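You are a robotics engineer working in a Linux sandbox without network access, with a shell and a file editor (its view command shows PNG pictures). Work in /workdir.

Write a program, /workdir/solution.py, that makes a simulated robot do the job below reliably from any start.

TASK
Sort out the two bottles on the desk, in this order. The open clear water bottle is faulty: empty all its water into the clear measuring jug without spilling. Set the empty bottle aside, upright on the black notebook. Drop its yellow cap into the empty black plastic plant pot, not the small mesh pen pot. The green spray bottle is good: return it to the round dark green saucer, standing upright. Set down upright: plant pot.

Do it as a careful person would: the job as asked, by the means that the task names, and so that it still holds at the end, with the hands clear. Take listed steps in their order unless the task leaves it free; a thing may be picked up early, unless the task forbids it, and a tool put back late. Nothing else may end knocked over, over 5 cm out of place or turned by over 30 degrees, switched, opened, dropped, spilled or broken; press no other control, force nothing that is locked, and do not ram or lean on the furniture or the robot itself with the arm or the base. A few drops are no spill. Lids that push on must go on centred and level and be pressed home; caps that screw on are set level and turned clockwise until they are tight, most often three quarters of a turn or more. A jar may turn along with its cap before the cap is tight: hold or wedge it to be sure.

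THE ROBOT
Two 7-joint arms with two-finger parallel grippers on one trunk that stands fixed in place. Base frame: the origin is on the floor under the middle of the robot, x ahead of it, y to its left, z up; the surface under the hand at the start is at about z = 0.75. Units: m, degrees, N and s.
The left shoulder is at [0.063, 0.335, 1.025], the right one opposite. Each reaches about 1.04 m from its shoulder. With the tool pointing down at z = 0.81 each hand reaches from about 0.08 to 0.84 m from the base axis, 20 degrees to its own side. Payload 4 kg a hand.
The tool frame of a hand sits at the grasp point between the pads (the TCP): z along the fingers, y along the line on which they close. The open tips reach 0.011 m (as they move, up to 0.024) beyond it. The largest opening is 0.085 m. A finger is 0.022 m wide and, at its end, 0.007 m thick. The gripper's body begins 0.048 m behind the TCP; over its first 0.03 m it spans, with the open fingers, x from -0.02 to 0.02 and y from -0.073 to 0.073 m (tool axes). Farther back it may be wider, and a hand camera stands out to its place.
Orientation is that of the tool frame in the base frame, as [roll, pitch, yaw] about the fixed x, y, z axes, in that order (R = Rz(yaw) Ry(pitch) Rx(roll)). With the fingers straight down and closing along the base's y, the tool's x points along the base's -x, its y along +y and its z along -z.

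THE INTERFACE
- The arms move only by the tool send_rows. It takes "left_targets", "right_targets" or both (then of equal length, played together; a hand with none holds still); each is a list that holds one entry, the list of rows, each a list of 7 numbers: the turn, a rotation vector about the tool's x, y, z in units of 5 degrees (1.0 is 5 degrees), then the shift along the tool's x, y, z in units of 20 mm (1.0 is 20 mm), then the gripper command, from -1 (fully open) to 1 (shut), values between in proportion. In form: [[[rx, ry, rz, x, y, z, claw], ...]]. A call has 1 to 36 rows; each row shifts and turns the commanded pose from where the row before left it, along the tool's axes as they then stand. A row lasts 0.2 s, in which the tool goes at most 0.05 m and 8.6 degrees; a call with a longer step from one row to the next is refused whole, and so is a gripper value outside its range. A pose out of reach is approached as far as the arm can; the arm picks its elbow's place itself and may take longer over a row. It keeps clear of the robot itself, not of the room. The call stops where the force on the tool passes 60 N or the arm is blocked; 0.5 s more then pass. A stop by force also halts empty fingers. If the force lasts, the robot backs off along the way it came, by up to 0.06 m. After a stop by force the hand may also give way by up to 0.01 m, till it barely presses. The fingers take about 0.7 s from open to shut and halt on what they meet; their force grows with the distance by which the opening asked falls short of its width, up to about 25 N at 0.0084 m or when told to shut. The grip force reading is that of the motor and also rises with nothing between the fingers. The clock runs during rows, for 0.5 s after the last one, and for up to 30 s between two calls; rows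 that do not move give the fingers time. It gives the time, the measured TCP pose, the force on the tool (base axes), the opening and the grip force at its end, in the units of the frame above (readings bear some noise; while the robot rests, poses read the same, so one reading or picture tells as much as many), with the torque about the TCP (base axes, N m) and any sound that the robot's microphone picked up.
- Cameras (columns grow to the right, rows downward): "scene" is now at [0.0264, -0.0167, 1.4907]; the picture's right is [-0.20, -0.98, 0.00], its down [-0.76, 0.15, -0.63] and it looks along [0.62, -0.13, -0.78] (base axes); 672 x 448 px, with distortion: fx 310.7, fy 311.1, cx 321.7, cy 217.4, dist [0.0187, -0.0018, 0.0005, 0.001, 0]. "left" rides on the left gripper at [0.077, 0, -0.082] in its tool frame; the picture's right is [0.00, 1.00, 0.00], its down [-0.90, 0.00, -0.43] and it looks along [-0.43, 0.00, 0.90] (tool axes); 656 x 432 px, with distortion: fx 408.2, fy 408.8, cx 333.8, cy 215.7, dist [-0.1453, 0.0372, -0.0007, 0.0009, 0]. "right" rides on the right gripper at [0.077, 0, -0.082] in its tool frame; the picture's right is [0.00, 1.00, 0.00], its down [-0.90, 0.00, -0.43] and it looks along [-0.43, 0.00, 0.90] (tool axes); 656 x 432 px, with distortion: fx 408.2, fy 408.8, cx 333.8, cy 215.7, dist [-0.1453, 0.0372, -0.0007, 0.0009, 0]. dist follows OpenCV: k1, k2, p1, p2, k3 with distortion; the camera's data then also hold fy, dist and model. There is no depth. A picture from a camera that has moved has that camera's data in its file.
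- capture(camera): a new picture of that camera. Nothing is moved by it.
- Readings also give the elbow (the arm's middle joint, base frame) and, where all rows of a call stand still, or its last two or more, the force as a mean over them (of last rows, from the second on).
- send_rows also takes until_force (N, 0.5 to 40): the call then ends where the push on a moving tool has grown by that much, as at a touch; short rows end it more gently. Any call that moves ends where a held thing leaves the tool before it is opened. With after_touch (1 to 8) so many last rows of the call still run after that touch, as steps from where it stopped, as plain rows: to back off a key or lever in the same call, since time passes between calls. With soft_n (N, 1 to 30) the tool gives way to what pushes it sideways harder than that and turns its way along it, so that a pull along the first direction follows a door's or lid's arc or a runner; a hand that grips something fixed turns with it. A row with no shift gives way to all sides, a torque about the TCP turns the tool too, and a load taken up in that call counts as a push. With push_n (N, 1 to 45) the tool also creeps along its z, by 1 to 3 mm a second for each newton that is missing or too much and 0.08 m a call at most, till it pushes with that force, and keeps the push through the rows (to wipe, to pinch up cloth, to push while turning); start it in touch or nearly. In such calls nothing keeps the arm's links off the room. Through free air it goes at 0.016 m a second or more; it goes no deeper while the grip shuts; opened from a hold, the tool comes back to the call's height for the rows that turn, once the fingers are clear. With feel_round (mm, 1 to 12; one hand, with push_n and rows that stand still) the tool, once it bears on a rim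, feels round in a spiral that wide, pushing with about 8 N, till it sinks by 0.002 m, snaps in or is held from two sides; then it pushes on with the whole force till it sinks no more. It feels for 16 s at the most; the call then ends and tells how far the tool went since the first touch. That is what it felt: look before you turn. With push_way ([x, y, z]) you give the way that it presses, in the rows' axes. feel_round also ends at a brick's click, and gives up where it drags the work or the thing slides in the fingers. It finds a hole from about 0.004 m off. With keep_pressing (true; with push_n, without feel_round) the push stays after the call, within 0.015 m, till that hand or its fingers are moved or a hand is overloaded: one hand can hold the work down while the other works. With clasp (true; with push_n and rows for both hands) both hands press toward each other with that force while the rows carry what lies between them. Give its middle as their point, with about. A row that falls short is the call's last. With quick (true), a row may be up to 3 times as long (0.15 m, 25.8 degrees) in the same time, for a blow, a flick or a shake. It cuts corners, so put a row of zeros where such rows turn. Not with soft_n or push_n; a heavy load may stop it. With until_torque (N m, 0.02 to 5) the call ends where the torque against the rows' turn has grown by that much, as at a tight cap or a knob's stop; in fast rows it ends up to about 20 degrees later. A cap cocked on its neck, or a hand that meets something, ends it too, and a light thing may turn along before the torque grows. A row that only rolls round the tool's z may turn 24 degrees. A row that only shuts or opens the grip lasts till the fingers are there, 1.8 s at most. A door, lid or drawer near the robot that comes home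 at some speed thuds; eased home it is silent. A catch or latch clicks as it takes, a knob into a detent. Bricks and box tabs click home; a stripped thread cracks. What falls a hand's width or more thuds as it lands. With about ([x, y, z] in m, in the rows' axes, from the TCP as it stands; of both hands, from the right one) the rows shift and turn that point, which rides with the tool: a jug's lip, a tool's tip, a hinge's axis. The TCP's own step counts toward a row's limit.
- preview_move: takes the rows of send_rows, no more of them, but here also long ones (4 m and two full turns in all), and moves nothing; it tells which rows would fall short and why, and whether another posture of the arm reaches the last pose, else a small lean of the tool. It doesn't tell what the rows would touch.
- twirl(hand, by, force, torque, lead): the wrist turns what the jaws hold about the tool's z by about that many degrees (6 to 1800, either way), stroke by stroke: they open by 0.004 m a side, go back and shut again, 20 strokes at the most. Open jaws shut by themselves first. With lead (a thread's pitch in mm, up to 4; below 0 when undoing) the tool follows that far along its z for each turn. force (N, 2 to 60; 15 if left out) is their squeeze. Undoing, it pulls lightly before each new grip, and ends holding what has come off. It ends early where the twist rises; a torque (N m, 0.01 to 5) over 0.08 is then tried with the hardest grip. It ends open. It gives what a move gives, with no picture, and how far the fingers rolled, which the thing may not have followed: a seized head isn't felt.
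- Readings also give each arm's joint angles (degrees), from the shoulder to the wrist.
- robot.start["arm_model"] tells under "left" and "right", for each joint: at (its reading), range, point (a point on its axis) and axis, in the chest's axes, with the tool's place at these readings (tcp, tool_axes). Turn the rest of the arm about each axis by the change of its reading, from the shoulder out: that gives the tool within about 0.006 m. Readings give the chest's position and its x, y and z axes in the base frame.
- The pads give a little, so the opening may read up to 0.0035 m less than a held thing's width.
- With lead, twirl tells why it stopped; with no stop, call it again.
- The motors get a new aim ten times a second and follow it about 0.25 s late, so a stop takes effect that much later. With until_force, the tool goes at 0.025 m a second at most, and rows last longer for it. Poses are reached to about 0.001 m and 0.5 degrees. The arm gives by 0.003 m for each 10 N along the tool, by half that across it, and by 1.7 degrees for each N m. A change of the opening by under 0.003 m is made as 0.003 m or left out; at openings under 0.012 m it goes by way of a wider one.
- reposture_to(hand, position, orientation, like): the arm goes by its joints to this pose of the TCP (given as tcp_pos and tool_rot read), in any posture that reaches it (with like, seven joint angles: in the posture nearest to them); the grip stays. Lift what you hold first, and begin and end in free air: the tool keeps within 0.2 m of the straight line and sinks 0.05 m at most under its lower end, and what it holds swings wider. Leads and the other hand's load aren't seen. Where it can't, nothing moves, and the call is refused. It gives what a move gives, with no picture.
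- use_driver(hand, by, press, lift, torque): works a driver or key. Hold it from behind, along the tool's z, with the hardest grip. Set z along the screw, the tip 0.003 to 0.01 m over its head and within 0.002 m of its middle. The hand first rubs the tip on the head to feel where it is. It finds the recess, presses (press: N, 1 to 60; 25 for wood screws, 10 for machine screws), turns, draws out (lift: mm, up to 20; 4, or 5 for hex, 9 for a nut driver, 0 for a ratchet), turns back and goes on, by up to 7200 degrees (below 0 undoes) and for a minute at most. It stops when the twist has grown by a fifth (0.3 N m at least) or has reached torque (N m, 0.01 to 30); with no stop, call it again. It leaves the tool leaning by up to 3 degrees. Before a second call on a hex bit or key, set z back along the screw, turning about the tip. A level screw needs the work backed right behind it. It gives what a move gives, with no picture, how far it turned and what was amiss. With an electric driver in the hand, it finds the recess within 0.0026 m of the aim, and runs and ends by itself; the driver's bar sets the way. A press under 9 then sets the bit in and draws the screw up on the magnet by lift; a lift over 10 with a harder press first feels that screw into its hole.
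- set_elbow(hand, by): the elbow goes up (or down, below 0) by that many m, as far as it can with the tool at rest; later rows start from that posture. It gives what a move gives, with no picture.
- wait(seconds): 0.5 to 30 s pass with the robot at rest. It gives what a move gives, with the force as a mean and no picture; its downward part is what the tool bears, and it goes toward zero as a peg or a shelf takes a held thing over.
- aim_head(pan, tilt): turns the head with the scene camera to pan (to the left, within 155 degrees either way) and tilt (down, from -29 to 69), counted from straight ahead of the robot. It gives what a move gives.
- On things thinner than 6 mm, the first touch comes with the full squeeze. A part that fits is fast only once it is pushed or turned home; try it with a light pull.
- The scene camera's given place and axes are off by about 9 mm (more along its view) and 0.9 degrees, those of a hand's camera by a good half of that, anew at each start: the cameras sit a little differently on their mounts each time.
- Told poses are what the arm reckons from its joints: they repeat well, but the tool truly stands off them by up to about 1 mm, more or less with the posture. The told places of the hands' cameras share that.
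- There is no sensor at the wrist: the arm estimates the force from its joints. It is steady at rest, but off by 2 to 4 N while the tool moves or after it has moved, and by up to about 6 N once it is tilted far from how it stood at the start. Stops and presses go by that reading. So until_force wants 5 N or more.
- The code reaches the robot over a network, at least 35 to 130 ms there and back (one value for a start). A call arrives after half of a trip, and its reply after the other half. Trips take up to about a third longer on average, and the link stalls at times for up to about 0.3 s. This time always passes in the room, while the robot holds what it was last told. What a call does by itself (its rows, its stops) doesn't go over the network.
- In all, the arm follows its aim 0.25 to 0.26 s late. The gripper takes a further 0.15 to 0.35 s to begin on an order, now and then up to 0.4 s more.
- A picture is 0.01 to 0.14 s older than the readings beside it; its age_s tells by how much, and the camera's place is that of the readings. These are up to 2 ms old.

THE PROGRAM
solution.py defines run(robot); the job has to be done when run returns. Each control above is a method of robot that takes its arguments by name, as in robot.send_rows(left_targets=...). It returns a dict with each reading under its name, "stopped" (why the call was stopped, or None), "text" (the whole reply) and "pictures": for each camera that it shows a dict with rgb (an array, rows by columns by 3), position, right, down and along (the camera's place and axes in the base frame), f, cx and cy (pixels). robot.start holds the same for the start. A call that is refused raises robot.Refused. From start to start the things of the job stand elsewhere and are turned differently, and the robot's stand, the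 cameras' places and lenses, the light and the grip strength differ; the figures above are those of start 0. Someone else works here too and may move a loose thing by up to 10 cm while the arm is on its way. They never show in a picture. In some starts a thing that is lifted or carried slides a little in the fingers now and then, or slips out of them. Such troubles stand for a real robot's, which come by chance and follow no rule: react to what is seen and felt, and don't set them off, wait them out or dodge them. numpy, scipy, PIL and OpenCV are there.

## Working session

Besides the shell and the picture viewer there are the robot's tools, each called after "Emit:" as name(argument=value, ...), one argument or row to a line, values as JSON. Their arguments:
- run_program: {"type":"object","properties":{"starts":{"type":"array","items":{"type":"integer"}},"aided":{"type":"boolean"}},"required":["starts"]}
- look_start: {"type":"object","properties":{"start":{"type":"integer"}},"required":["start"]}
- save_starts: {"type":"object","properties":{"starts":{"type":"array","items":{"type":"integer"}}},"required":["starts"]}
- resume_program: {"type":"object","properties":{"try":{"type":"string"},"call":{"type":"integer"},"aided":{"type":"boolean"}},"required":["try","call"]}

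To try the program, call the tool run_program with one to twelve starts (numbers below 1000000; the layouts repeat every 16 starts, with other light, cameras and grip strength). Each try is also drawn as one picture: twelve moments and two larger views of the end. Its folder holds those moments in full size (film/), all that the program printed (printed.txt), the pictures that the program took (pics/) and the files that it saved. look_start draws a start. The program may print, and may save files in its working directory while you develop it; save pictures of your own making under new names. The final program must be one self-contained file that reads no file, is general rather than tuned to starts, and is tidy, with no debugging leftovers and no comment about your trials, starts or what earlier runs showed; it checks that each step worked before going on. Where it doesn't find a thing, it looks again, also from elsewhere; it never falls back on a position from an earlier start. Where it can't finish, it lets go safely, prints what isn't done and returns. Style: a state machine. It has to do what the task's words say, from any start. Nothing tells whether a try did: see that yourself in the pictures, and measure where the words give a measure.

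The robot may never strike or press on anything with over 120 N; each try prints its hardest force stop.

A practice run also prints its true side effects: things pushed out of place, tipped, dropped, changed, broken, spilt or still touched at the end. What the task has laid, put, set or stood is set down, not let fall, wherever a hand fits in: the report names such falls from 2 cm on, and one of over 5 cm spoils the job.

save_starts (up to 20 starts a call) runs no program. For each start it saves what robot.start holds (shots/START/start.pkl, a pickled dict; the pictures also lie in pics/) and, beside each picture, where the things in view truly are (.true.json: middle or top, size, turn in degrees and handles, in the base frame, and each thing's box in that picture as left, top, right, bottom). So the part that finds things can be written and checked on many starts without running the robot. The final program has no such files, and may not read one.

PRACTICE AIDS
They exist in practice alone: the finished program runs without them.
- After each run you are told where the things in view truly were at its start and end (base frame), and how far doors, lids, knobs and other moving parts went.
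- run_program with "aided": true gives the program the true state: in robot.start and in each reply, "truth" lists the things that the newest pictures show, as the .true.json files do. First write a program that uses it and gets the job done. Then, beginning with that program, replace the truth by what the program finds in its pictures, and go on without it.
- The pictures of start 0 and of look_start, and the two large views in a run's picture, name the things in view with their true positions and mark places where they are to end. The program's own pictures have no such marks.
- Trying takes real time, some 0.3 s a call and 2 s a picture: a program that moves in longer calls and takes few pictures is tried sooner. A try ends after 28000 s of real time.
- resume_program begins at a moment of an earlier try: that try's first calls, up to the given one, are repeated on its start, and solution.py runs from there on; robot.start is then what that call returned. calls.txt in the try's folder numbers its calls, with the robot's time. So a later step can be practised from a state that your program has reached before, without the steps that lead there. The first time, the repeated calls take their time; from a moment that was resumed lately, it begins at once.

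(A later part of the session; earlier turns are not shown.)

```bash
cd /workdir && cat src/30_rig.py src/50_ways.py
```

```text
# ---------------------------------------------------------------- the robot's controls

class Rig:
    """The robot with its latest readings, moved by poses instead of rows."""

    def __init__(self, robot):
        self.robot = robot
        self.readings = robot.start
        chest = np.array(robot.start["chest position"])
        self.arms = {side: ArmModel(robot.start["arm_model"][side], chest) for side in OTHER}
        self.claws = {"left": -1.0, "right": -1.0}

    def call(self, control, **arguments):
        try:
            self.readings = getattr(self.robot, control)(**arguments)
        except self.robot.Refused as refusal:
            raise Setback(f"{control} was refused: {refusal}") from None
        return self.readings["stopped"]

    def pose(self, side):
        axes = Rotation.from_euler("xyz", self.readings[f"{side}_tool_rot"], degrees=True).as_matrix()
        return np.array(self.readings[f"{side}_tcp_pos"]), axes

    def joints(self, side):
        return np.radians(self.readings[f"{side}_joint angles"])

    def gap(self, side):
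        return self.readings[f"{side}_finger_gap"]

    def balls(self, side):
        """The whole arm as it stands, as balls."""
        points = self.arms[side].forward(self.joints(side)[None])[2]
        pedestal = [(*points[0, 1] - drop * UP, 0.055) for drop in (0, 0.1, 0.2)]
        return np.vstack([placed(hand_balls(self.gap(side)), *self.pose(side)),
                          ArmModel.link_balls(points)[0], pedestal])

    def send(self, side, poses, **options):
        """Plays closely spaced poses, one to a row; tells why the arm stopped, if it did."""
        for first in range(0, len(poses), 36):
            rows, (at, frame) = [], self.pose(side)
            for position, axes in poses[first:first + 36]:
                twist = Rotation.from_matrix(frame.T @ axes).as_rotvec(degrees=True)
                rows.append([*(twist / 5).tolist(), *(frame.T @ (position - at) / 0.02).tolist(), self.claws[side]])
                at, frame = position, axes
            stopped = self.call("send_rows", **{f"{side}_targets": [rows]}, **options)
            if stopped:
                return stopped
            if np.linalg.norm(self.pose(side)[0] - at) > 0.01 or np.abs(self.pose(side)[1] - frame).max() > 0.06:
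                raise Setback(f"the {side} hand fell short of its pose")
        return None

    def spaced(self, side, keys, step, turn_step):
        keys = [self.pose(side), *keys]
        return [pose for leg in zip(keys, keys[1:]) for pose in between(*leg, step, turn_step)]

    def move(self, side, keys, step=0.03, turn_step=6.0, **options):
        """Moves straight from key pose to key pose; step and turn_step set the pace."""
        stopped = self.send(side, self.spaced(side, keys, step, turn_step), **options)
        if stopped:
            raise Setback(f"the {side} hand was stopped: {stopped}")

    def swing(self, side, goal, reach=50):
        """Takes the joints straight to a posture, in legs short enough to stay on that line."""
        start = self.joints(side)
        legs = int(np.ceil(np.abs(goal - start)[:6].max() / np.radians(reach) + 1e-6))
        for leg in range(1, legs + 1):
            q = start + (goal - start) * leg / legs
            position, axes = (part[0] for part in self.arms[side].forward(q[None])[:2])
            try:
                stopped = self.call("reposture_to", hand=side, position=position.tolist(), like=np.degrees(q).tolist(),
                                    orientation=Rotation.from_matrix(axes).as_euler("xyz", degrees=True).tolist())
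            except Setback:
                if reach < 15:
                    raise
                return self.swing(side, goal, reach / 2)
            if stopped:
                raise Setback(f"the {side} arm was stopped: {stopped}")

    def grip(self, side, gap):
        """Drives the fingers to that opening and tells the one that they reach."""
        self.claws[side] = float(np.clip(1 - 2 * gap / FULL_GAP, -1, 1))
        self.call("send_rows", **{f"{side}_targets": [[[0, 0, 0, 0, 0, 0, self.claws[side]]]]})
        return self.gap(side)

    def lower_till_touch(self, side, pose):
        """Feels down toward a pose at which a touch is due; an early touch has to come twice."""
        last = np.inf
        while self.send(side, self.spaced(side, [raised(pose, -0.015)], 0.0015, 1), until_force=5):
            above = self.pose(side)[0][2] - pose[0][2]
            if self.gap(side) < 0.004 or above < 0.005 or last - above < 0.003:
                break
            last = above

    def picture(self, camera):
        return self.robot.capture(camera=camera)["pictures"][camera]


# ---------------------------------------------------------------- ways to do the steps

POUR_TILTS = (0, 30, 50, 60, 70, 80, 90, 100, 110, 120, 130)
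DRY_TILTS = 4                   # so many of them come before any water runs
BOTTLE_LEVEL = DESK + JUG_HEIGHT + 0.04
HOVER = 0.035                   # a held thing waits this high over its place
NO_BALLS = np.zeros((0, 4))

SHAPES = {      # things that get carried, as balls in their own frames
    "bottle": np.array([(0, 0, z, r) for z, r in ((0.02, 0.036), (0.055, 0.034), (0.09, 0.034), (0.125, 0.033),
                                                  (0.16, 0.024), (0.185, 0.016), (0.203, 0.016))]),
    "cap": np.array([(0, 0, 0.007, 0.016)]),
    "sprayer": np.array([(0, 0, 0.04, 0.042), (0, 0, 0.09, 0.038), (0, 0, 0.14, 0.025),
                         (0.015, 0, 0.2, 0.028), (-0.035, 0, 0.195, 0.032)]),
}
COLUMNS = {     # things that stay, as cylinders along their own x: place, radius, height
    "jug": [(0, JUG_RADIUS + 0.003, JUG_HEIGHT), (-0.056, 0.016, JUG_HEIGHT), (0.083, 0.022, 0.135)],
    "pot": [(0, POT_RADIUS + 0.002, POT_HEIGHT)],
    "mug": [(0, 0.075, 0.095)],
    "tambourine": [(0, 0.105, 0.048)],
}


def columns_of(name, thing):
    """A thing as upright cylinders: x, y, radius, top."""
    if name in SHAPES:
        return [(x, y, radius, z + radius) for x, y, z, radius in placed(SHAPES[name], thing.foot, thing.axes)]
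    return [(*(thing.foot + place * thing.axes[:, 0])[:2], radius, thing.foot[2] + height)
            for place, radius, height in COLUMNS.get(name, ())]


@dataclass
class Hold:
    """A thing in the fingers: its foot and axes in the tool frame, and the gap that it makes."""
    name: str
    foot: np.ndarray
    axes: np.ndarray
    gap: float
    doubted: bool = False       # a step has failed with this hold

    @classmethod
    def of(cls, name, thing, pose, gap):
        position, axes = pose
        return cls(name, axes.T @ (thing.foot - position), axes.T @ thing.axes, gap)

    def thing(self, pose):
        return Thing(pose[0] + pose[1] @ self.foot, pose[1] @ self.axes)

    def balls(self):
        return placed(SHAPES[self.name], self.foot, self.axes)

    def at_level(self, pose, foot_level):
        """The pose, raised or lowered till the thing's foot is at that level."""
        return raised(pose, foot_level - self.thing(pose).foot[2])

    def tool_pose(self, point, jaw_yaw, height=0.0, lean=np.eye(3)):
        """The tool pose that has the thing's axis, at that height above its foot, at the point.

        The thing is upright with the tool's y on the bearing jaw_yaw, and is then turned by lean.
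        """
        upright = self.axes.T
        axes = lean @ turn(UP, jaw_yaw - bearing(upright[:, 1])) @ upright
        return point - axes @ (self.foot + height * self.axes[:, 2]), axes


@dataclass
class Grasp(Way):
    """A way by a lookout and a poised pose to a grip. Labels that differ just in their first item share a hold."""
    hold: Hold = None
    opening: float = FULL_GAP


def sighting(target, axes, distance):
    """The pose with these axes from which the hand's camera has the target in its middle."""
    return target - axes @ (CAMERA_PLACE + distance * turn((0, 1, 0), -CAMERA_LEAN)[:, 2]), axes


def view_ways(target, yaws, pitches, distances, blockers):
    """Poses from which the hand's camera looks at the target, past the blockers."""
    ways, offset = [], blockers[:, :3] - target
    for yaw, pitch, distance in product(yaws, pitches, distances):
        sight = tool_axes(yaw, pitch)[:, 2]
        along = -offset @ sight
        aside = np.linalg.norm(offset + along[:, None] * sight, axis=1) - blockers[:, 3]
        hidden = np.maximum(0, 0.07 - aside)[(along > 0.02) & (along < distance)].sum()
        cost = (distance - distances[0]) + 0.002 * abs(pitch - pitches[0]) + 2 * hidden
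        ways += [Way([sighting(target, tool_axes(yaw, pitch - CAMERA_LEAN, True), distance)], cost),
                 Way([sighting(target, tool_axes(yaw, pitch + CAMERA_LEAN), distance)], cost + 0.15)]
    return ways


def bottle_grasps(bottle):
    """Round the bottle's label from the side, the camera on top."""
    ways = []
    for yaw, (dip, height, short) in product(range(-115, 41, 5), ((25, 0.085, 0.006), (32, 0.092, 0.009))):
        grip = (bottle.at(height) - short * heading(yaw), tool_axes(yaw, dip, True))
        poses = [sighting(bottle.at(0.11), tool_axes(yaw, 38, True), 0.34), raised(backed(grip, 0.05), 0.085), grip]
        ways.append(Grasp(poses, 0.02 * (dip - 25), (yaw, dip), Hold.of("bottle", Thing(bottle.foot), grip, 0.0615)))
    return ways


def cap_grasps(cap):
    """Round the cap from above, the tips just off the surface."""
    ways = []
    for yaw, dip in product(range(-180, 180, 20), (90, 78, 102, 66, 114)):
        axes = tool_axes(yaw, dip, True)
        grip = (cap.at(0.0025 + 0.011 * abs(axes[2, 0])) - fingertip(2 * CAP_RADIUS) * axes[:, 2], axes)
        ways.append(Grasp([sighting(cap.foot, axes, 0.37), backed(grip, 0.07), grip], 0.008 * abs(dip - 90), (yaw, dip),
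                          Hold.of("cap", cap, grip, 0.0315), 0.06))
    return ways


def sprayer_grasps(sprayer):
    """By the sides of the spray head, well behind the trigger; a head taken askew turns into the jaws."""
    ways = []
    for askew, end, dip, flipped in product((0, -12, 12, -24, 24, -35, 35), (0, 180), (90, 70, 50), (True, False)):
        seated = Thing(sprayer.foot, turn(UP, askew) @ sprayer.axes)
        axes = tool_axes(bearing(seated.axes[:, 0]) + end, dip, flipped)
        grip = (sprayer.at(0.206) + 0.002 * sprayer.axes[:, 0] - 0.003 * axes[:, 2], axes)
        ways.append(Grasp([sighting(sprayer.at(0.18), axes, 0.28), backed(grip, 0.06), grip],
                          0.015 * abs(askew) + 0.002 * (90 - dip), (askew, end, dip, flipped),
                          Hold.of("sprayer", seated, grip, 0.024)))
    return ways


def fallen_grasps(name, thing):
    """Across a bottle that lies on its side: the water bottle by its body, the spray bottle by its neck."""
    height, gap, opening = {"bottle": (0.095, 0.0615, FULL_GAP), "sprayer": (0.146, 0.028, 0.052)}[name]
    ways = []
    for lean, flipped in product((25, 0), (True, False)):
        axes = tool_axes(bearing(thing.axes[:, 2]), 90 + lean, flipped)
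        grip = (thing.at(height) - 0.003 * axes[:, 2], axes)
        ways.append(Grasp([sighting(thing.at(0.12), axes, 0.38), backed(grip, 0.08), grip], 0.1 * (not flipped),
                          (0, lean, flipped), Hold.of(name, thing, grip, gap), opening))
    return ways


def lifts(hold, grip, foot_level):
    """Ways up from the grip that end with the thing upright; a fallen one is raised about its foot."""
    thing = hold.thing(grip)
    if thing.upright:
        return [Way([hold.at_level(grip, foot_level)], label=0)]
    hinge, tilt = heading(bearing(thing.axes[:, 2]) - 90), angle_between(thing.axes[:, 2], UP)
    ways = []
    for twist in range(-150, 151, 30):
        poses = []
        for share in np.linspace(0, 1, 7)[1:]:
            axes = turn(UP, twist * share) @ turn(hinge, tilt * share) @ grip[1]
            rise = 0.015 * share + (thing.foot[2] - DESK) * np.cos(share * np.pi / 2)
            poses.append((np.array([*thing.foot[:2], DESK + rise]) - axes @ hold.foot, axes))
        ways.append(Way(poses + [hold.at_level(poses[-1], foot_level)], 0.001 * abs(twist), twist))
    return ways


def pours(hold, jug, space):
    """Ways to tip the bottle over the jug, its lip as low as the hand allows."""
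    ways = []
    for jaw_yaw, side in product(range(-210, 1, 15), (0, 180)):
        toward, poses = heading(jaw_yaw + side), []
        for tilt in POUR_TILTS:
            lip = jug.at(JUG_HEIGHT + 0.03) - np.interp(tilt, (0, 50), (0.12, 0.02)) * toward
            pose = hold.tool_pose(lip, jaw_yaw, BOTTLE_HEIGHT, turn(np.cross(UP, toward), tilt))
            poses.append(raised(pose, max(0.0, space.lift_needed(pose, space.wanted))))
        poses[0] = hold.at_level(poses[0], BOTTLE_LEVEL)
        fall = hold.thing(poses[POUR_TILTS.index(90)]).at(BOTTLE_HEIGHT)[2] - DESK - JUG_HEIGHT
        ways.append(Way(poses, 3 * fall, (jaw_yaw, side)))
    return ways


def set_downs(hold, spot, foot_level):
    """Ways to stand the held thing on a spot: above it, hovering, on it, and the hand drawn off and up."""
    ways = []
    for jaw_yaw in range(-180, 180, 15):
        down = hold.tool_pose(spot, jaw_yaw)
        off = raised(backed(down, 0.07), 0.02)
        ways.append(Way([hold.at_level(down, max(foot_level, spot[2] + HOVER)), raised(down, HOVER), down,
                         off, raised(off, max(0.03, DESK + 0.25 - off[0][2]))], label=jaw_yaw))
    return ways


def cap_drops(pot):
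    """Ways to hold the cap over the pot, then just inside its mouth, and then to look in from above."""
    ways = []
    for yaw in range(-180, 180, 20):
        inside = (pot.at(POT_HEIGHT + 0.005), tool_axes(yaw, 90, True))
        ways.append(Way([raised(inside, 0.12), inside, raised(inside, 0.18)], label=yaw))
    return ways


def labelled(ways, label):
    return next(way for way in ways if way.label == label)


def stretch(ways, steps):
    """The ways, cut down to a slice of their poses."""
    return [replace(way, poses=way.poses[steps]) for way in ways]
```

```bash
cd /workdir && cat src/40_vision.py
```

```text
# ---------------------------------------------------------------- how things look

def lathe(*profile, sides=16):
    """The corners of a round body from its rings: height and radius, or half widths along x and y."""
    circle = heading(np.arange(sides) * 360 / sides)
    return np.vstack([circle * (ring[1], ring[-1], 0) + ring[0] * UP for ring in profile])


def block(xs, ys, zs):
    return np.array(list(product(xs, ys, zs)), float)


@dataclass
class Part:
    """A convex piece of a thing, and the tones in one of which it stands out, each with a telling contrast."""
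    tones: dict
    corners: np.ndarray
    weight: float = 1.0
    solid: float = 0.5          # its filling's share of the score; the rest is its outline's
    line: bool = False          # its outline is a thin line instead of a step
    screens: bool = False       # it may hide the thing's other parts


@dataclass
class Look:
    """A thing's parts, the bulkiest first, and the score from which it counts as seen."""
    parts: list
    enough: float
    yaws: tuple = (0,)
    girth: float = 0.0          # the height of its axis when fallen over, if it can fall over
    bulk: int = 1               # so many of its parts look much the same at any yaw


LOOKS = {
    "pot": Look([Part({"black": 0.5}, lathe((0, 0.048), (POT_HEIGHT, POT_RADIUS)))], 0.55),
    "notebook": Look([Part({"grey": 0.5}, block((-1, 1), (-1, 1), (0, 1)) * (*NOTEBOOK_HALF, NOTEBOOK_HEIGHT))],
                     0.5, range(0, 180, 15)),
    "saucer": Look([Part({"moss": 0.5}, lathe((0, 0.085), (SAUCER_HEIGHT, SAUCER_RADIUS), sides=24))], 0.55),
    "mug": Look([Part({"blue": 0.5}, lathe((0, 0.038), (0.085, 0.039)))], 0.5),
    "tambourine": Look([Part({"white": 0.5}, lathe((0.045, 0.098), (0.048, 0.098), sides=24))], 0.65),
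    "sprayer": Look([Part({"green": 0.5}, lathe((0, 0.036, 0.022), (0.015, 0.04, 0.025), (0.08, 0.04, 0.025), (0.135, 0.015))),
                     Part({"white": 0.5}, np.vstack([block((-0.045, 0.02), (-0.012, 0.012), (0.224,)),
                                              block((-0.045, 0.039), (-0.012, 0.012), (0.197,))]), screens=True),
                     Part({"orange": 0.5}, lathe((0.162, 0.0155), (0.181, 0.0155), sides=12), 0.4),
                     Part({"orange": 0.5}, block((-0.059, -0.046), (-0.008, 0.008), (0.203, 0.219)), 0.5),
                     Part({"orange": 0.5}, block((-0.044, -0.034), (-0.006, 0.006), (0.16, 0.192)), 0.3)],
                    0.45, range(0, 360, 20), 0.026),
    "bottle": Look([Part({"cool": 0.1, "label": 0.35}, lathe((0.06, 0.0325), (0.113, 0.0325)), 1.0, 0.3),
                    Part({"verdure": 0.08, "yellow": 0.25}, lathe((0.195, 0.016), (0.2, 0.016)), 1.3, 0.1),
                    Part({"verdure": 0.03}, lathe((0.112, 0.0325), sides=24), 0.45, 0, line=True),
                    Part({"verdure": 0.03}, lathe((0.061, 0.0325), sides=24), 0.25, 0, line=True)],
                   0.6, girth=BOTTLE_RADIUS),
    "jug": Look([Part({"glass": 0.14, "verdure": 0.02}, lathe((0, 0.049), (JUG_HEIGHT, JUG_RADIUS), sides=24), 1.0, 0.1),
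                 Part({"glass": 0.16}, lathe((0.003, 0.049), sides=24), 0.8, 0.1),
                 Part({"glass": 0.05}, lathe((JUG_HEIGHT, JUG_RADIUS), sides=24), 1.0, 0, line=True),
                 Part({"glass": 0.14, "verdure": 0.02}, block((0.092, 0.1), (-0.008, 0.008), (0.035, 0.118)), 0.7, 0.3),
                 Part({"glass": 0.14}, block((0.06, 0.096), (-0.008, 0.008), (0.124, 0.133)), 0.4, 0.3)],
                0.5, range(0, 360, 12), bulk=3),
    "cap": Look([Part({"yellow": 0.5}, lathe((0, CAP_RADIUS), (CAP_HEIGHT, CAP_RADIUS - 0.001)))], 0.62),
}
MEMORY_STICK = Look([Part({"yellow": 0.5}, block((-0.02, 0.02), (-0.0095, 0.0095), (0, 0.008)))], 0.5, range(0, 180, 20))
TAKEN_RADII = {"pot": 0.065, "mug": 0.055, "tambourine": 0.115, "sprayer": 0.04, "bottle": 0.045, "jug": 0.06}
BALL = lathe((-0.9, 0.45), (0, 1.05), (0.9, 0.45), sides=6)


def hand_bodies(gap):
    """The gripper as convex bodies in the tool frame: the fingers, then the wrist and the camera."""
    tip, half = fingertip(gap), gap / 2
    pad = block((-0.011, 0.011), (half, half + 0.008), (tip - 0.0375, tip))
    finger = np.vstack([block((-0.008, 0.008), (half, half + 0.014), (tip - 0.012,)),
                        block((-0.018, 0.018), (half - 0.004, half + 0.028), (tip - 0.062,)),
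                        block((-0.018, 0.018), (0.005, 0.05 + gap / 6), (-0.08,))])
    return [pad, pad * (1, -1, 1), finger, finger * (1, -1, 1),
            lathe((-0.055, 0.02, 0.04), (-0.1, 0.045), (-0.25, 0.045), sides=8),
            block((0.04, 0.1), (-0.03, 0.03), (-0.17, -0.085))]


def robot_bodies(rig, camera):
    """What of the robot may stand in that camera's way."""
    bodies = []
    for side in OTHER:
        position, axes = rig.pose(side)
        bodies += [position + body @ axes.T for body in hand_bodies(rig.gap(side))[:4 if side == camera else None]]
        if side != camera:
            joints = rig.arms[side].forward(rig.joints(side)[None])[2][0]
            ends = [*joints[1::2], position - 0.2 * axes[:, 2]]
            bodies += [np.vstack([start + 0.05 * BALL, end + 0.05 * BALL]) for start, end in zip(ends, ends[1:])]
    return bodies


# ---------------------------------------------------------------- seeing

COARSE, FINE = 0.008, 0.002     # how far off an outline may be at the start and the end of a search


def ramp(value, zero, one):
    return np.clip((value - zero) / (one - zero), 0, 1)


def desk_grid(step, area):
    x, y = np.meshgrid(*(np.arange(low, high, step) for low, high in area.T))
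    return np.column_stack([x.ravel(), y.ravel(), np.full(x.size, DESK)])


class View:
    """A picture split into tones, with its camera and with what stands in its way."""

    DIRECTIONS = heading(np.arange(24) * 15.0 + 4)[:, :2]
    SPOTS = 40

    def __init__(self, picture, robot=()):
        self.position = np.array(picture["position"], float)
        self.axes = np.array([picture["right"], picture["down"], picture["along"]], float).T
        self.focal = np.array([picture["f"], picture.get("fy", picture["f"])])
        self.centre = np.array([picture["cx"], picture["cy"]])
        self.lens = picture.get("dist", [0.0] * 5)
        self.robot = list(robot)
        self.cover = np.empty(picture["rgb"].shape[:2], np.float32)     # the depth of what is in the way
        self.hide([])
        self.tones = self._tones(picture["rgb"])

    def remounted(self, error):
        """The view with its camera shifted and turned, both in its own axes."""
        view = copy(self)
        view.position = self.position + self.axes @ error[:3]
        view.axes = self.axes @ Rotation.from_rotvec(error[3:], degrees=True).as_matrix()
        return view

    def project(self, points):
        """The pixels and depths of points."""
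        local = (points - self.position) @ self.axes
        depth = np.maximum(local[..., 2], 1e-3)
        x, y = local[..., 0] / depth, local[..., 1] / depth
        k1, k2, p1, p2, k3 = self.lens
        square = np.minimum(x * x + y * y, 2.0)
        swell = 1 + square * (k1 + square * (k2 + square * k3)) + 2 * (p1 * y + p2 * x)
        return np.stack([x * swell + p2 * square, y * swell + p1 * square], axis=-1) * self.focal + self.centre, depth

    def _tones(self, rgb):
        """How much each pixel is of each tone, judged against the desk's wood."""
        red, green, blue = cv2.split(np.log(cv2.GaussianBlur(rgb.astype(np.float32), (0, 0), 0.7) + 4))
        red, blue = red - green, blue - green
        warmth = 0.57 * (red - 0.08) - 0.82 * (blue + 0.19)         # from neutral toward wood
        verdure = -0.82 * (red - 0.08) - 0.57 * (blue + 0.19)       # from both toward green
        pixels = self.project(desk_grid(0.01, DESK_AREA + [[0.08, 0.1], [-0.1, 0]]))[0]
        wood = np.hstack([self._sample(channel, pixels[:, None]) for channel in (warmth, verdure, green)])
        wood = wood[(np.abs(wood - (0.33, 0, 4.6)) < (0.23, 0.12, 0.8)).all(axis=1)]
        wood = (np.median(wood, axis=0) if len(wood) > 20 else np.array([0.3, 0.0, 4.48])).tolist()
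        light, verdure = green - wood[2], verdure - wood[1]
        pale = ramp(cv2.GaussianBlur(warmth, (0, 0), 0.8), wood[0], -0.03)
        limits = {"yellow": [ramp(0.4 * light - blue, 0.65, 1.0), ramp(light, -0.5, -0.2),
                             ramp(red, 0.5, 0.38), ramp(red, -0.15, 0)],
                  "orange": [ramp(blue, -0.75, -1.15), ramp(red, 0.33, 0.48)],
                  "green": [ramp(red, 0.0, -0.3), ramp(blue, -0.2, -0.4), ramp(light, -1.0, -0.7)],
                  "white": [ramp(light, 0.15, 0.45), ramp(blue, -0.52, -0.36)],
                  "label": [ramp(light + 0.6 * pale, 0.15, 0.85), ramp(pale, 0.0, 0.4)],
                  "blue": [ramp(blue, 0.0, 0.25), ramp(red, -0.1, -0.3)],
                  "black": [ramp(light, -0.35, -0.8), ramp(warmth - wood[0], 0.12, -0.05), ramp(verdure, 0.28, 0.18)],
                  "moss": [ramp(verdure, 0.07, 0.2), ramp(light, 0.25, 0), ramp(red, -0.5, -0.3), ramp(blue, 0, -0.1)],
                  "grey": [ramp(pale, 0.25, 0.75), ramp(light, 0.6, 0.35), ramp(light, -1.1, -0.8),
                           ramp(np.abs(verdure), 0.2, 0.1)]}
        tones = {name: np.min(each, axis=0) for name, each in limits.items()}
        tones["label"] = np.maximum(tones["label"], 0.6 * tones["green"])
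        tones["cool"] = -red
        tones["verdure"] = cv2.GaussianBlur(verdure, (0, 0), 0.7)
        tones["glass"] = cv2.GaussianBlur(0.25 * light - 3 * warmth, (0, 0), 0.6)
        tones["metal"] = light - 1.5 * warmth
        return tones

    @staticmethod
    def _sample(image, pixels, smoothing=cv2.INTER_LINEAR):
        """The image's values at the pixels, and zero outside it."""
        grid = np.clip(pixels, -9, 9999).astype(np.float32).reshape(len(pixels), -1, 2)
        return cv2.remap(image, grid, None, smoothing, borderMode=cv2.BORDER_CONSTANT).reshape(pixels.shape[:-1])

    def hide(self, bodies):
        """Marks as hidden just what lies behind the robot or these convex bodies."""
        self.cover = np.full_like(self.cover, np.inf)
        for pixels, depth in sorted(map(self.project, self.robot + bodies), key=lambda body: -body[1].mean()):
            if (depth > 0.02).sum() > 2:
                hull = cv2.convexHull(pixels[depth > 0.02].astype(np.int32))
                cv2.fillConvexPoly(self.cover, hull, float(depth.mean()))

    def _outline(self, pixels):
        """Evenly spaced spots on the hull of each set of pixels, and the outward normals there."""
        corners = np.take_along_axis(pixels, (pixels @ self.DIRECTIONS.T).argmax(axis=1)[..., None], axis=1)
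        edges = np.roll(corners, -1, axis=1) - corners
        lengths = np.linalg.norm(edges, axis=2) + 1e-9
        ends = np.cumsum(lengths, axis=1)
        marks = ends[:, -1:] * (np.arange(self.SPOTS) + 0.5) / self.SPOTS
        pick = np.arange(len(pixels))[:, None], (ends[:, None] < marks[..., None]).sum(axis=2)
        along = edges[pick] / lengths[pick][..., None]
        return corners[pick] + along * (marks - ends[pick] + lengths[pick])[..., None], along[..., ::-1] * (1, -1)

    def _match(self, part, pixels, depths, screens, slack):
        """For each pose of a part, how well the picture bears it out and how much of it is in sight."""
        depth = depths.mean(axis=1, keepdims=True)
        spots, normals = self._outline(pixels)
        spokes = spots - spots.mean(axis=1, keepdims=True)
        step = normals * np.maximum(1.8, slack * self.focal[0] / depth)[..., None]
        within = spots - spokes * np.resize((0.15, 0.55, 0.3, 0.8), self.SPOTS)[:, None]
        places = np.stack([spots, spots - step, spots + step, within, spots + 0.2 * spokes + 2 * step], axis=1)
        seen = (self._sample(self.cover, places[:, 2:4], cv2.INTER_NEAREST) > depth[..., None]).all(axis=1)
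        seen &= depths.min(axis=1, keepdims=True) > 0.02
        for screen, screen_depths in screens:
            inside = (spots @ self.DIRECTIONS.T < (screen @ self.DIRECTIONS.T).max(axis=1, keepdims=True)).all(axis=2)
            seen &= ~(inside & (screen_depths.mean(axis=1, keepdims=True) < depth))
        evidence = []
        for tone, contrast in part.tones.items():
            on, inner, outer, filling, halo = np.moveaxis(self._sample(self.tones[tone], places), 1, 0) / contrast
            changes = np.array([on - (inner + outer) / 2 if part.line else inner - outer, (filling - halo) / 2])
            changes = np.clip(changes, -1, 1) * np.interp(np.abs(changes), (4, 8), (1, 0.2))    # too strong to be its own
            evidence.append((1 - part.solid, part.solid) @ (changes * seen).mean(axis=2))
        return np.max(evidence, axis=0), seen.mean(axis=1)

    def match(self, parts, feet, axes, slack):
        """The same for a whole thing, by its parts' weights."""
        shapes = [self.project(feet[:, None] + part.corners @ np.swapaxes(axes, 1, 2)) for part in parts]
        results = [self._match(part, *shape, [screen for other, screen in zip(parts, shapes)
                                              if other.screens and other is not part], slack)
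                   for part, shape in zip(parts, shapes)]
        return np.average(results, axis=0, weights=[part.weight for part in parts])


def likeness(parts, views, feet, axes, slack):
    """How well the views show a thing at each pose, about 1 at best; glimpses and far views count for less."""
    evidence, seen = np.stack([view.match(parts, feet, axes, slack) for view in views], axis=1)
    nearness = np.array([1 / (0.05 + ((feet - view.position) ** 2).sum(axis=1)) for view in views])
    mean = (nearness * evidence).sum(axis=0) / ((nearness * seen).sum(axis=0) + 0.4)
    return mean * 1.35 * seen.sum(axis=0) / (seen.sum(axis=0) + 0.3)


def climb(rate, guesses, spread, rounds=12, brood=192):
    """The best-rated parameters near the guesses: ever fewer of them breed ever closer variations."""
    random = np.random.default_rng(0)
    scores = rate(guesses, COARSE)
    for number in range(rounds):
        best = np.argsort(-scores)[:max(1, 32 >> number // 2)]
        changes = random.normal(size=(len(best), brood // len(best), len(spread))) * spread * 0.8 ** number
        young = np.concatenate([guesses[best, None], guesses[best, None] + changes], axis=1)
        rated = rate(young.reshape(-1, len(spread)), max(FINE, COARSE * 0.8 ** number)).reshape(young.shape[:2])
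        guesses, scores = young[np.arange(len(best)), rated.argmax(axis=1)], rated.max(axis=1)
    return guesses[scores.argmax()], float(scores.max())


def fit(look, views, area, support, fallen=False, leanings=()):
    """The pose in the area at which the views show a thing best, and its score.

    Leanings are discs (centre, radius) with what it adds to the score, or takes from it, to be there.
    A guess is the middle of the bulkiest part over its support, and yaw, tilt and roll.
    """
    middle = look.parts[0].corners[:, 2].mean()
    height, tilt = (look.girth, 90) if fallen else (middle, 0)

    def poses(guesses):
        axes = Rotation.from_euler("ZYZ", guesses[:, 3:], degrees=True).as_matrix()
        return guesses[:, :3] + support(guesses[:, :3])[:, None] * UP - middle * axes[:, :, 2], axes

    def rate(guesses, slack, parts=look.parts):
        score = likeness(parts, views, *poses(guesses), slack)
        for centre, radius, bonus in leanings:
            score += bonus * (np.linalg.norm(guesses[:, :2] - centre[:2], axis=1) < radius)
        return score - 0.02 * (np.abs(guesses[:, 2] - height) / 0.01 + np.abs(guesses[:, 4] - tilt) / 6)

    guesses = desk_grid(0.012, area)[:, :2]
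    guesses = np.hstack([guesses, np.tile((height, 0, tilt, tilt), (len(guesses), 1))])
    turns = list(product(range(0, 360, 15), (90, -90)) if fallen else product(look.yaws, (0,)))
    if len(turns) > 1:
        best = guesses[np.argsort(-rate(guesses, COARSE, look.parts[:look.bulk]))[:50]]
        guesses = np.vstack([best + (0, 0, 0, yaw, 0, roll - tilt) for yaw, roll in turns])
    spread = (0.005, 0.005, 0.003, 5, 2, 6) if fallen else (0.005, 0.005, 0, 10, 0, 0)
    guess, score = climb(rate, guesses, np.array(spread), rounds=14 if fallen else 12)
    return Thing(*(each[0] for each in poses(guess[None]))), score


def around(point, reach):
    return np.array([point[:2] - reach, point[:2] + reach])


def level(height):
    """A support that is the same everywhere."""
    return lambda points: np.full(len(points), height)


CAMERAS = ("scene", "left", "right")
MOUNT_ERRORS = np.array([[0.007] * 3 + [0.7] * 3, [0.004] * 3 + [0.4] * 3, [0.004] * 3 + [0.4] * 3])


class Eyes:
    """Takes pictures and keeps track of where the things are."""

    def __init__(self, rig):
        self.rig = rig
        self.things = {}
        self.hunch = None           # the likeliest place of the last thing that was not found
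        self.mounts = None          # how each camera truly sits
        self.first_views = [self._as_told(camera, rig.robot.start["pictures"][camera]) for camera in CAMERAS]

    def _as_told(self, camera, picture):
        pads = [] if camera == "scene" else self._pads(View(picture), self.rig.pose(camera), self.rig.gap(camera))
        return camera, View(picture, robot_bodies(self.rig, camera)), pads

    @staticmethod
    def _pads(view, pose, gap):
        """Where the light edges of a hand's open pads are, and where its own camera shows them."""
        position, axes = pose
        edge = block((0.011,), (gap / 2 + 0.0003, gap / 2 + 0.006), (-0.0265, 0.011))
        parts = [Part({"metal": 0.4}, edge * (1, sign, 1), solid=0) for sign in (1, -1)]

        def rate(shifts, slack):
            return likeness(parts, [view], position + shifts, np.tile(axes, (len(shifts), 1, 1)), slack / 5)

        shift, score = climb(rate, np.random.default_rng(0).normal(0, 0.0045, (1500, 3)), np.full(3, 0.0012), rounds=14)
        points = [position + axes @ part.corners.mean(axis=0) for part in parts]
        return [(point, view.project(point + shift)[0]) for point in points if score > 0.7]

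    def _gauge(self, told):
        """Measures how the cameras sit, by the pads and by plain things that several pictures show."""
        sightings = [(camera, view, -1, *pad) for camera, view, pads in told for pad in pads]
        landmarks = [LOOKS[name] for name in ("pot", "notebook", "saucer", "mug", "tambourine", "sprayer")]
        for number, look in enumerate(landmarks):
            rough, middle = fit(look, [told[0][1]], DESK_AREA, level(DESK))[0], look.parts[0].corners[:, 2].mean()
            for camera, view, _ in told:
                thing, _ = fit(look, [view], around(rough.foot, 0.04), level(DESK))
                evidence, seen = view.match(look.parts, thing.foot[None], thing.axes[None], FINE)[:, 0]
                if seen > 0.75 and evidence > 0.7 * seen:
                    sightings.append((camera, view, number, rough.at(middle), view.project(thing.at(middle))[0]))

        def mounts(unknowns):
            return dict(zip(CAMERAS, unknowns[:18].reshape(3, 6) * MOUNT_ERRORS))

        def misfit(unknowns):
            errors, shifts = mounts(unknowns), np.pad(0.05 * unknowns[18:].reshape(-1, 2), (0, 1))
            misses = [(view.remounted(errors[camera]).project(point + shifts[number])[0] - pixel) / 1.2
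                      for camera, view, number, point, pixel in sightings]
            return np.concatenate([unknowns, *misses])

        self.mounts = mounts(least_squares(misfit, np.zeros(18 + 2 * len(landmarks)), loss="soft_l1").x)

    def view(self, camera):
        return View(self.rig.picture(camera), robot_bodies(self.rig, camera)).remounted(self.mounts[camera])

    def all_views(self):
        """A view from each camera; the first time, the cameras are gauged as well."""
        if self.mounts:
            return [self.view(camera) for camera in CAMERAS]
        told = [self._as_told(camera, self.rig.picture(camera)) for camera in CAMERAS]
        self._gauge(told + self.first_views)
        return [view.remounted(self.mounts[camera]) for camera, view, _ in told]

    def support(self, points):
        """The level of what lies under each point."""
        levels = np.full(len(points), DESK)
        if "notebook" in self.things:
            local = (points - self.things["notebook"].foot) @ self.things["notebook"].axes
            levels[(np.abs(local[:, :2]) < NOTEBOOK_HALF).all(axis=1)] += NOTEBOOK_HEIGHT
        if "saucer" in self.things:
            levels[np.linalg.norm((points - self.things["saucer"].foot)[:, :2], axis=1) < SAUCER_RADIUS] += SAUCER_FLOOR
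        return levels

    def _taken_places(self, name):
        return [(thing.at(0.06), TAKEN_RADII[other], -0.5) for other, thing in self.things.items()
                if other in TAKEN_RADII and other != name and thing.foot[2] < CLUTTER_TOP]

    def _hide_others(self, views, *names):
        bodies = [thing.foot + part.corners @ thing.axes.T for name, thing in self.things.items()
                  if name in ("pot", "mug", "sprayer", "bottle") and name not in names for part in LOOKS[name].parts]
        for view in views:
            view.hide(bodies)

    def find(self, name, views, reach=None):
        """Looks for a thing within reach of its last place, or anywhere, and notes where it is."""
        look, last = LOOKS[name], self.things.get(name)
        area = around(last.at(0.08), reach) if reach else DESK_AREA
        support = self.support if name in ("bottle", "cap", "sprayer") else level(DESK)
        leanings = self._taken_places(name) + ([(last.at(0.08), 0.02, 0.08)] if last else [])
        self._hide_others(views, name)
        thing, score = fit(look, views, area, support, leanings=leanings)
        if name == "cap" and fit(MEMORY_STICK, views, around(thing.foot, 0.02), support)[1] > score:
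            for view in views:
                view.hide([thing.foot + 0.035 * BALL + 0.02 * UP])
            thing, score = fit(look, views, area, support, leanings=leanings)
        if look.girth and (score < look.enough + 0.15 or last is not None and not last.upright):
            fallen, fallen_score = fit(look, views, area, level(DESK), fallen=True, leanings=leanings)
            thing, score = max((thing, score), (fallen, fallen_score - 0.05), key=lambda each: each[1])
        if score < look.enough:
            self.hunch = thing.at(0.03)
            return None
        self.things[name] = thing
        return thing

    def cap_in_pot(self, view):
        pot = self.things["pot"]
        self._hide_others([view], "pot")
        cap, score = fit(LOOKS["cap"], [view], around(pot.foot, 0.04), level(pot.foot[2] + POT_FLOOR))
        return score > 0.45 and apart(cap.foot, pot.foot) < 0.048

    def as_held(self, hold, pose, views):
        """The hold after any slide or pivot between the pads that the views show."""
        position, axes = pose

        def holds(guesses):
            pivot = Rotation.from_rotvec(guesses[:, 2:] * (0, 1, 0), degrees=True).as_matrix()
            return pivot @ hold.foot + guesses[:, :2] @ np.eye(3)[::2], pivot @ hold.axes

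        def rate(guesses, slack):
            feet, turned = holds(guesses)
            return (likeness(LOOKS[hold.name].parts, views, position + feet @ axes.T, axes @ turned, slack)
                    - np.abs(guesses) @ (1.5, 1.5, 0.003))

        self._hide_others(views, hold.name)
        unchanged = climb(rate, np.zeros((1, 3)), np.array([0.001, 0.001, 0.5]), rounds=8)[1]
        guesses = block(np.linspace(-0.03, 0.03, 13), np.linspace(-0.03, 0.03, 13), np.linspace(-30, 30, 13))
        guess, score = climb(rate, guesses, np.array([0.003, 0.003, 2]))
        if score < max(0.5, unchanged + 0.15):
            return hold
        foot, turned = (each[0] for each in holds(guess[None]))
        return replace(hold, foot=foot, axes=turned)
```

```bash
cd /workdir && cat src/60_job.py
```

```text
# ---------------------------------------------------------------- the state machine

STEPS = {
    "pour": "empty the water bottle into the jug",
    "bottle": "stand the water bottle on the notebook",
    "cap": "drop the cap into the plant pot",
    "sprayer": "stand the spray bottle on the saucer",
}
HANDS = {"bottle": "left", "cap": "left", "sprayer": "right"}
GOALS = {"bottle": ("notebook", NOTEBOOK_HEIGHT), "sprayer": ("saucer", SAUCER_FLOOR)}
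LOOKOUTS = [np.array([x, y, DESK]) for y in (0.38, 0.0, -0.38) for x in (0.55, 0.78)]
TRIES = 6           # setbacks that one state may have
MOVED = 0.16        # how far round its last place a thing is looked for first


class Job:
    """Each state is a method that does a step, checks it, and names the next state.

    survey -> take_bottle -> pour -> stand_bottle -> survey -> take_cap -> drop_cap
           -> survey -> take_sprayer -> stand_sprayer -> survey -> end
    A setback leads by recover to a new survey, and one too many to give_up.
    """

    def __init__(self, robot):
        self.rig = Rig(robot)
        self.eyes = Eyes(self.rig)
        self.things = self.eyes.things
        self.holds = {side: None for side in OTHER}
        self.taken_from = {}
        self.rests = {}             # where each hand was last parked
        self.done = set()
        self.setbacks = Counter()

    def run(self):
        state = "survey"
        while state != "end":
            try:
                state = getattr(self, state)()
            except Setback as setback:
                print(f"{state}: {setback}")
                self.setbacks[state] += 1
                state = "recover" if self.setbacks[state] < TRIES else "give_up"
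        for step, words in STEPS.items():
            if step not in self.done:
                print(f"Not done: {words}.")

    # ---- planning

    def space(self, side, hold=None, without=(), **settings):
        """What that arm has to mind with this hold, or with the one that it has."""
        hold, other_hold = hold or self.holds[side], self.holds[OTHER[side]]
        absent = [*without, *(each.name for each in (hold, other_hold) if each)]
        columns = [column for name, thing in self.things.items() if name not in absent
                   for column in columns_of(name, thing)]
        others = self.rig.balls(OTHER[side])
        if other_hold:
            others = np.vstack([others, placed(other_hold.balls(), *self.rig.pose(OTHER[side]))])
        space = Space(np.reshape(columns, (-1, 4)), others, hand_balls(hold.gap if hold else FULL_GAP),
                      hold.balls() if hold else NO_BALLS, DESK - 0.01 if hold and hold.name == "cap" else CLUTTER_TOP)
        return replace(space, **settings)

    def search(self, side):
        return Search(self.rig.arms[side], self.rig.joints(side))

    def goal(self, name):
        support, height = GOALS[name]
        return self.things[support].at(height)

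    def carry_level(self, name, start, end):
        """The level at which a thing's foot passes safely over what is on its way."""
        if name != "sprayer":
            return BOTTLE_LEVEL
        columns = self.space(HANDS[name], without=(name,)).columns
        path = np.linspace(start[:2], end[:2], 20)[:, None]
        crossed = (np.linalg.norm(path - columns[:, :2], axis=2) - columns[:, 2]).min(axis=0) < 0.055
        return columns[crossed, 3].max(initial=DESK + SAUCER_HEIGHT) + 0.02

    def grasps(self, name):
        thing = self.things[name]
        if not thing.upright:
            return fallen_grasps(name, thing)
        return {"bottle": bottle_grasps, "cap": cap_grasps, "sprayer": sprayer_grasps}[name](thing)

    def lift_level(self, name):
        foot = self.things[name].foot
        return self.carry_level(name, foot, self.goal(name) if name in GOALS else foot)

    def plan_take(self, name):
        """The grasp from which the rest of the step goes best."""
        side, grasps = HANDS[name], self.grasps(name)
        floor = CLUTTER_TOP if self.things[name].upright and name != "cap" else DESK - 0.03
        search = self.search(side).swing(stretch(grasps, np.s_[:1]), self.space(side, floor=DESK + 0.18), seeds=36)
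        search.glide(stretch(grasps, np.s_[1:]),
                     self.space(side, without=(name,), hand=hand_balls(grasps[0].opening), floor=floor), Way.same)
        plans = []
        for branch in search.split(lambda way: way.label[1:]):
            kind = [way for way in grasps if way.label[1:] == branch.first[0].label[1:]]
            hold = kind[0].hold
            ways = [replace(lift, label=way.label) for way in kind
                    for lift in lifts(hold, way.poses[-1], self.lift_level(name))]
            with suppress(Setback):
                branch.glide(ways, self.space(side, hold, floor=floor), Way.same)
                plans.append(self.plan_use(branch, hold))
                if branch.ease[0] > 0.8:
                    break
        if not plans:
            raise Setback(f"there is no way to take the {name} and go on")
        return max(plans, key=lambda plan: plan.merit)

    def plan_use(self, search, hold):
        """Carries a search on through all that is still to be done with the held thing."""
        if hold.name == "cap":
            return search.glide(cap_drops(self.things["pot"]), self.space("left", hold, without=("pot",)))
        if hold.name == "bottle" and "pour" not in self.done:
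            space = self.space("left", hold, floor=PIANO_TOP)
            search.glide([replace(way, poses=way.poses[::2] + way.poses[-3::-2])
                          for way in pours(hold, self.things["jug"], space)], space)
        return self.plan_stand(search, hold, self.goal(hold.name))

    def plan_stand(self, search, hold, spot):
        side = HANDS[hold.name]
        ways = set_downs(hold, spot, self.carry_level(hold.name, self.things[hold.name].foot, spot))
        space = self.space(side, hold)
        search.glide(stretch(ways, np.s_[:3]), space)
        return search.glide(stretch(ways, np.s_[3:]), replace(space, hand=hand_balls(FULL_GAP), load=NO_BALLS), Way.same)

    # ---- looking

    def viewpoint(self, side, target, yaws=range(-180, 180, 30), pitches=(55, 40, 70), distances=(0.45, 0.55)):
        """A posture in which a free hand's camera looks at the target."""
        space = self.space(side, floor=DESK + 0.24)
        ways = view_ways(target, yaws, pitches, distances, space.others)
        return self.search(side).swing(ways, space, seeds=12).first[1]

    def peek(self, side, posture):
        """A view from that posture; the arm comes back afterward."""
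        back = self.rig.joints(side)
        self.rig.swing(side, posture)
        view = self.eyes.view(side)
        self.rig.swing(side, back)
        return view

    def park(self, side):
        """Takes a free hand out of the head's view, to where it overlooks its half of the desk."""
        if side not in self.rests or np.linalg.norm(self.rig.pose(side)[0] - self.rests[side]) > 0.02:
            sign = 1 if side == "left" else -1
            self.rig.swing(side, self.viewpoint(side, np.array([0.62, 0.26 * sign, DESK + 0.03]),
                                                [-sign * yaw for yaw in (55, 70, 85)], (52, 62), (0.58,)))
            self.rests[side] = self.rig.pose(side)[0]

    def seek(self, name, views):
        """Takes closer looks for a thing: where it seems to be, and all over the desk."""
        views, tried = list(views), []
        hint = self.things.get(name) or self.things.get("pot") or Thing(LOOKOUTS[0])
        for lookout in sorted(LOOKOUTS, key=lambda spot: apart(spot, hint.foot)):
            if self.eyes.find(name, views):
                return
            for spot in (self.eyes.hunch, lookout):
                side = "left" if spot[1] >= 0 else "right"
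                side = OTHER[side] if self.holds[side] else side
                if all(apart(spot, old) > 0.08 for old in tried):
                    tried.append(spot)
                    with suppress(Setback):
                        views.append(self.peek(side, self.viewpoint(side, spot, pitches=(60, 72))))
                    if self.eyes.find(name, views):
                        return
        raise Setback(f"the {name} is not to be found")

    def peer_into_pot(self):
        posture = self.viewpoint("left", self.things["pot"].foot, pitches=(84, 78), distances=(0.42, 0.5))
        return self.eyes.cap_in_pot(self.peek("left", posture))

    def confirm(self, name, views, tolerance):
        """Brings a thing's place up to date, and makes sure that it is about where it was."""
        last = self.things[name]
        thing = self.eyes.find(name, views, MOVED)
        if thing is None:
            raise Setback(f"the {name} is no longer seen")
        turned = name == "sprayer" and angle_between(thing.axes[:, 0], last.axes[:, 0]) > 20
        if turned or angle_between(thing.axes[:, 2], last.axes[:, 2]) > 20 or apart(thing.foot, last.foot) > tolerance:
            raise Setback(f"the {name} has moved")

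    def watch(self, side, name, posture):
        """Has the free hand check where a thing is and how the load sits in the other hand; gives its view."""
        views = [self.peek(OTHER[side], posture), self.eyes.view(side), self.eyes.view("scene")]
        self.holds[side] = self.eyes.as_held(self.held(side), self.rig.pose(side), views)
        self.confirm(name, views, 0.03)
        return views[0]

    def stands_on_goal(self, name):
        thing = self.things[name]
        return thing.upright and apart(thing.foot, self.goal(name)) < 0.05

    # ---- handling

    def feels(self, side):
        """Whether the fingers still feel the held thing, whose last place is noted."""
        hold = self.holds[side]
        self.things[hold.name] = hold.thing(self.rig.pose(side))
        return abs(self.rig.gap(side) - hold.gap) < 0.007

    def held(self, side):
        if not self.feels(side):
            raise Setback(f"the {self.holds[side].name} is not held properly")
        return self.holds[side]

    def take(self, name):
        rig, side = self.rig, HANDS[name]
        plan = self.plan_take(name)
        (grasp, lookout), _, (lift, _) = plan.story[0][:3]
        rig.swing(side, lookout)
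        self.confirm(name, [self.eyes.view(side)], 0.03)
        grasp = labelled(self.grasps(name), grasp.label)
        if grasp.opening < FULL_GAP:
            rig.grip(side, grasp.opening)
        rig.move(side, grasp.poses[1:2], step=0.02)
        self.confirm(name, [self.eyes.view(side)], 0.015)
        grasp = labelled(self.grasps(name), grasp.label)
        rig.move(side, grasp.poses[1:], step=0.005, until_force=12)
        rig.grip(side, 0)
        self.taken_from[name] = self.things[name].foot
        self.holds[side] = grasp.hold
        ways = lifts(grasp.hold, grasp.poses[-1], self.lift_level(name))
        lift = min(ways, key=lambda way: np.abs(way.poses[-1][1] - lift.poses[-1][1]).sum())
        self.held(side)
        rig.move(side, lift.poses, step=0.015, turn_step=4)
        self.held(side)

    def release(self, side, gap, poses):
        self.held(side)
        self.rig.grip(side, gap)
        self.holds[side] = None
        self.rig.move(side, poses, step=0.015)

    def stand(self, name):
        rig, side = self.rig, HANDS[name]
        way, _ = self.plan_stand(self.search(side), self.held(side), self.goal(name)).first
        rig.move(side, way.poses[:2], step=0.018, turn_step=4)
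        self.watch(side, GOALS[name][0], self.viewpoint(OTHER[side], self.goal(name) + 0.11 * UP))
        way = labelled(set_downs(self.holds[side], self.goal(name), DESK), way.label)
        rig.move(side, way.poses[1:2], step=0.01, turn_step=3)
        rig.lower_till_touch(side, way.poses[2])
        self.release(side, FULL_GAP, way.poses[3:])
        self.done.add(name)
        return "survey"

    def put_back(self, side):
        """Stands the held thing where it was taken from, or else right below the hand."""
        rig, hold = self.rig, self.held(side)
        spots = [self.taken_from[hold.name], self.things[hold.name].foot]
        for spot in spots:
            spot = np.array([*spot[:2], self.eyes.support(spot[None])[0]])
            with suppress(Setback):
                way, _ = self.plan_stand(self.search(side), hold, spot).first
                rig.move(side, way.poses[:2], step=0.018, turn_step=4)
                rig.lower_till_touch(side, way.poses[2])
                return self.release(side, FULL_GAP, way.poses[3:])
        rig.lower_till_touch(side, hold.at_level(rig.pose(side), DESK))
        self.release(side, FULL_GAP, [backed(rig.pose(side), 0.07)])

    def clear_hand(self, side):
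        """Draws an empty hand back and up from among the things, and opens it."""
        rig = self.rig
        if 0.004 < rig.gap(side) < FULL_GAP - 0.02:
            rig.grip(side, rig.gap(side) + 0.02)
        if rig.pose(side)[0][2] < DESK + 0.3:
            off = backed(rig.pose(side), 0.07)
            with suppress(Setback):
                rig.move(side, [off, raised(off, max(0.0, DESK + 0.3 - off[0][2]))], step=0.015)
        rig.grip(side, FULL_GAP)

    # ---- states

    def survey(self):
        """Looks over the desk, checks what has been done, and picks the next step."""
        for side in ("right", "left"):
            if not self.holds[side]:
                self.park(side)
        self.rig.call("aim_head", pan=0, tilt=50)
        views = self.eyes.all_views()
        held = [hold.name for hold in self.holds.values() if hold]
        seen = [name for name in LOOKS if name in held or name == "cap" and name in self.done
                or self.eyes.find(name, views)]

        def need(*names):
            for name in names:
                if name not in seen:
                    self.seek(name, views)
                    seen.append(name)

        for name in self.done & GOALS.keys():
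            need(GOALS[name][0], name)
            if not self.stands_on_goal(name):
                self.done.remove(name)
                raise Setback(f"the {name} does not stand on the {GOALS[name][0]}")
        if "bottle" not in self.done:
            need("pot", "sprayer", "notebook", "bottle", *(() if "pour" in self.done else ("jug",)))
            return "take_bottle" if "bottle" not in held else "stand_bottle" if "pour" in self.done else "pour"
        if "cap" not in self.done:
            need("pot")
            if "cap" not in seen and self.peer_into_pot():
                self.done.add("cap")
                return "survey"
            need("cap")
            return "drop_cap" if "cap" in held else "take_cap"
        if "sprayer" not in self.done:
            need("saucer", "sprayer")
            return "stand_sprayer" if "sprayer" in held else "take_sprayer"
        return "end"

    def take_bottle(self):
        self.take("bottle")
        return "stand_bottle" if "pour" in self.done else "pour"

    def pour(self):
        rig = self.rig
        label = self.plan_use(self.search("left"), self.held("left")).first[0].label

        def poses():
            return labelled(pours(self.holds["left"], self.things["jug"], self.space("left", floor=PIANO_TOP)), label).poses

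        rig.move("left", poses()[:1], step=0.02, turn_step=5)
        posture = self.viewpoint("right", self.things["jug"].at(JUG_HEIGHT), pitches=(50, 40, 62), distances=(0.5, 0.58))
        before = self.watch("left", "jug", posture)
        path = poses()
        try:
            rig.move("left", path[:DRY_TILTS], step=0.02, turn_step=5)
            rig.move("left", path[DRY_TILTS:-2], step=0.01, turn_step=1.2)
            rig.move("left", path[-2:], step=0.01, turn_step=2)
            rig.call("wait", seconds=3)
            self.held("left")
        finally:
            tilt = angle_between(self.holds["left"].thing(rig.pose("left")).axes[:, 2], UP)
            rig.move("left", [pose for pose, each in zip(path, POUR_TILTS) if each < max(tilt - 3, 1)][::-1], step=0.02)
        self.peek("right", posture)
        self.done.add("pour")
        return "stand_bottle"

    def stand_bottle(self):
        return self.stand("bottle")

    def take_cap(self):
        self.take("cap")
        return "drop_cap"

    def drop_cap(self):
        rig = self.rig
        way, _ = self.plan_use(self.search("left"), self.held("left")).first
        rig.move("left", way.poses[:1], step=0.02)
        self.confirm("pot", [self.eyes.view("left")], 0.04)
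        way = labelled(cap_drops(self.things["pot"]), way.label)
        rig.move("left", way.poses[:2], step=0.015)
        self.release("left", 0.045, way.poses[2:])
        rig.grip("left", FULL_GAP)
        del self.things["cap"]
        if not self.eyes.cap_in_pot(self.eyes.view("left")):
            raise Setback("the cap is not seen in the pot")
        self.done.add("cap")
        return "survey"

    def take_sprayer(self):
        self.take("sprayer")
        return "stand_sprayer"

    def stand_sprayer(self):
        return self.stand("sprayer")

    def recover(self):
        """Notes what has been lost and frees the hands; a hold that fails a second time is given up."""
        for side, hold in self.holds.items():
            if hold and not self.feels(side):
                self.holds[side] = None
            elif hold and hold.doubted:
                self.put_back(side)
            elif hold:
                hold.doubted = True
            if not self.holds[side]:
                self.clear_hand(side)
        return "survey"

    def give_up(self):
        """Sets down what is held and takes the hands away."""
        for side in OTHER:
            with suppress(Setback):
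                if self.holds[side]:
                    self.put_back(side)
            self.holds[side] = None
            with suppress(Setback):
                self.clear_hand(side)
                self.park(side)
        return "end"


def run(robot):
    Job(robot).run()
```

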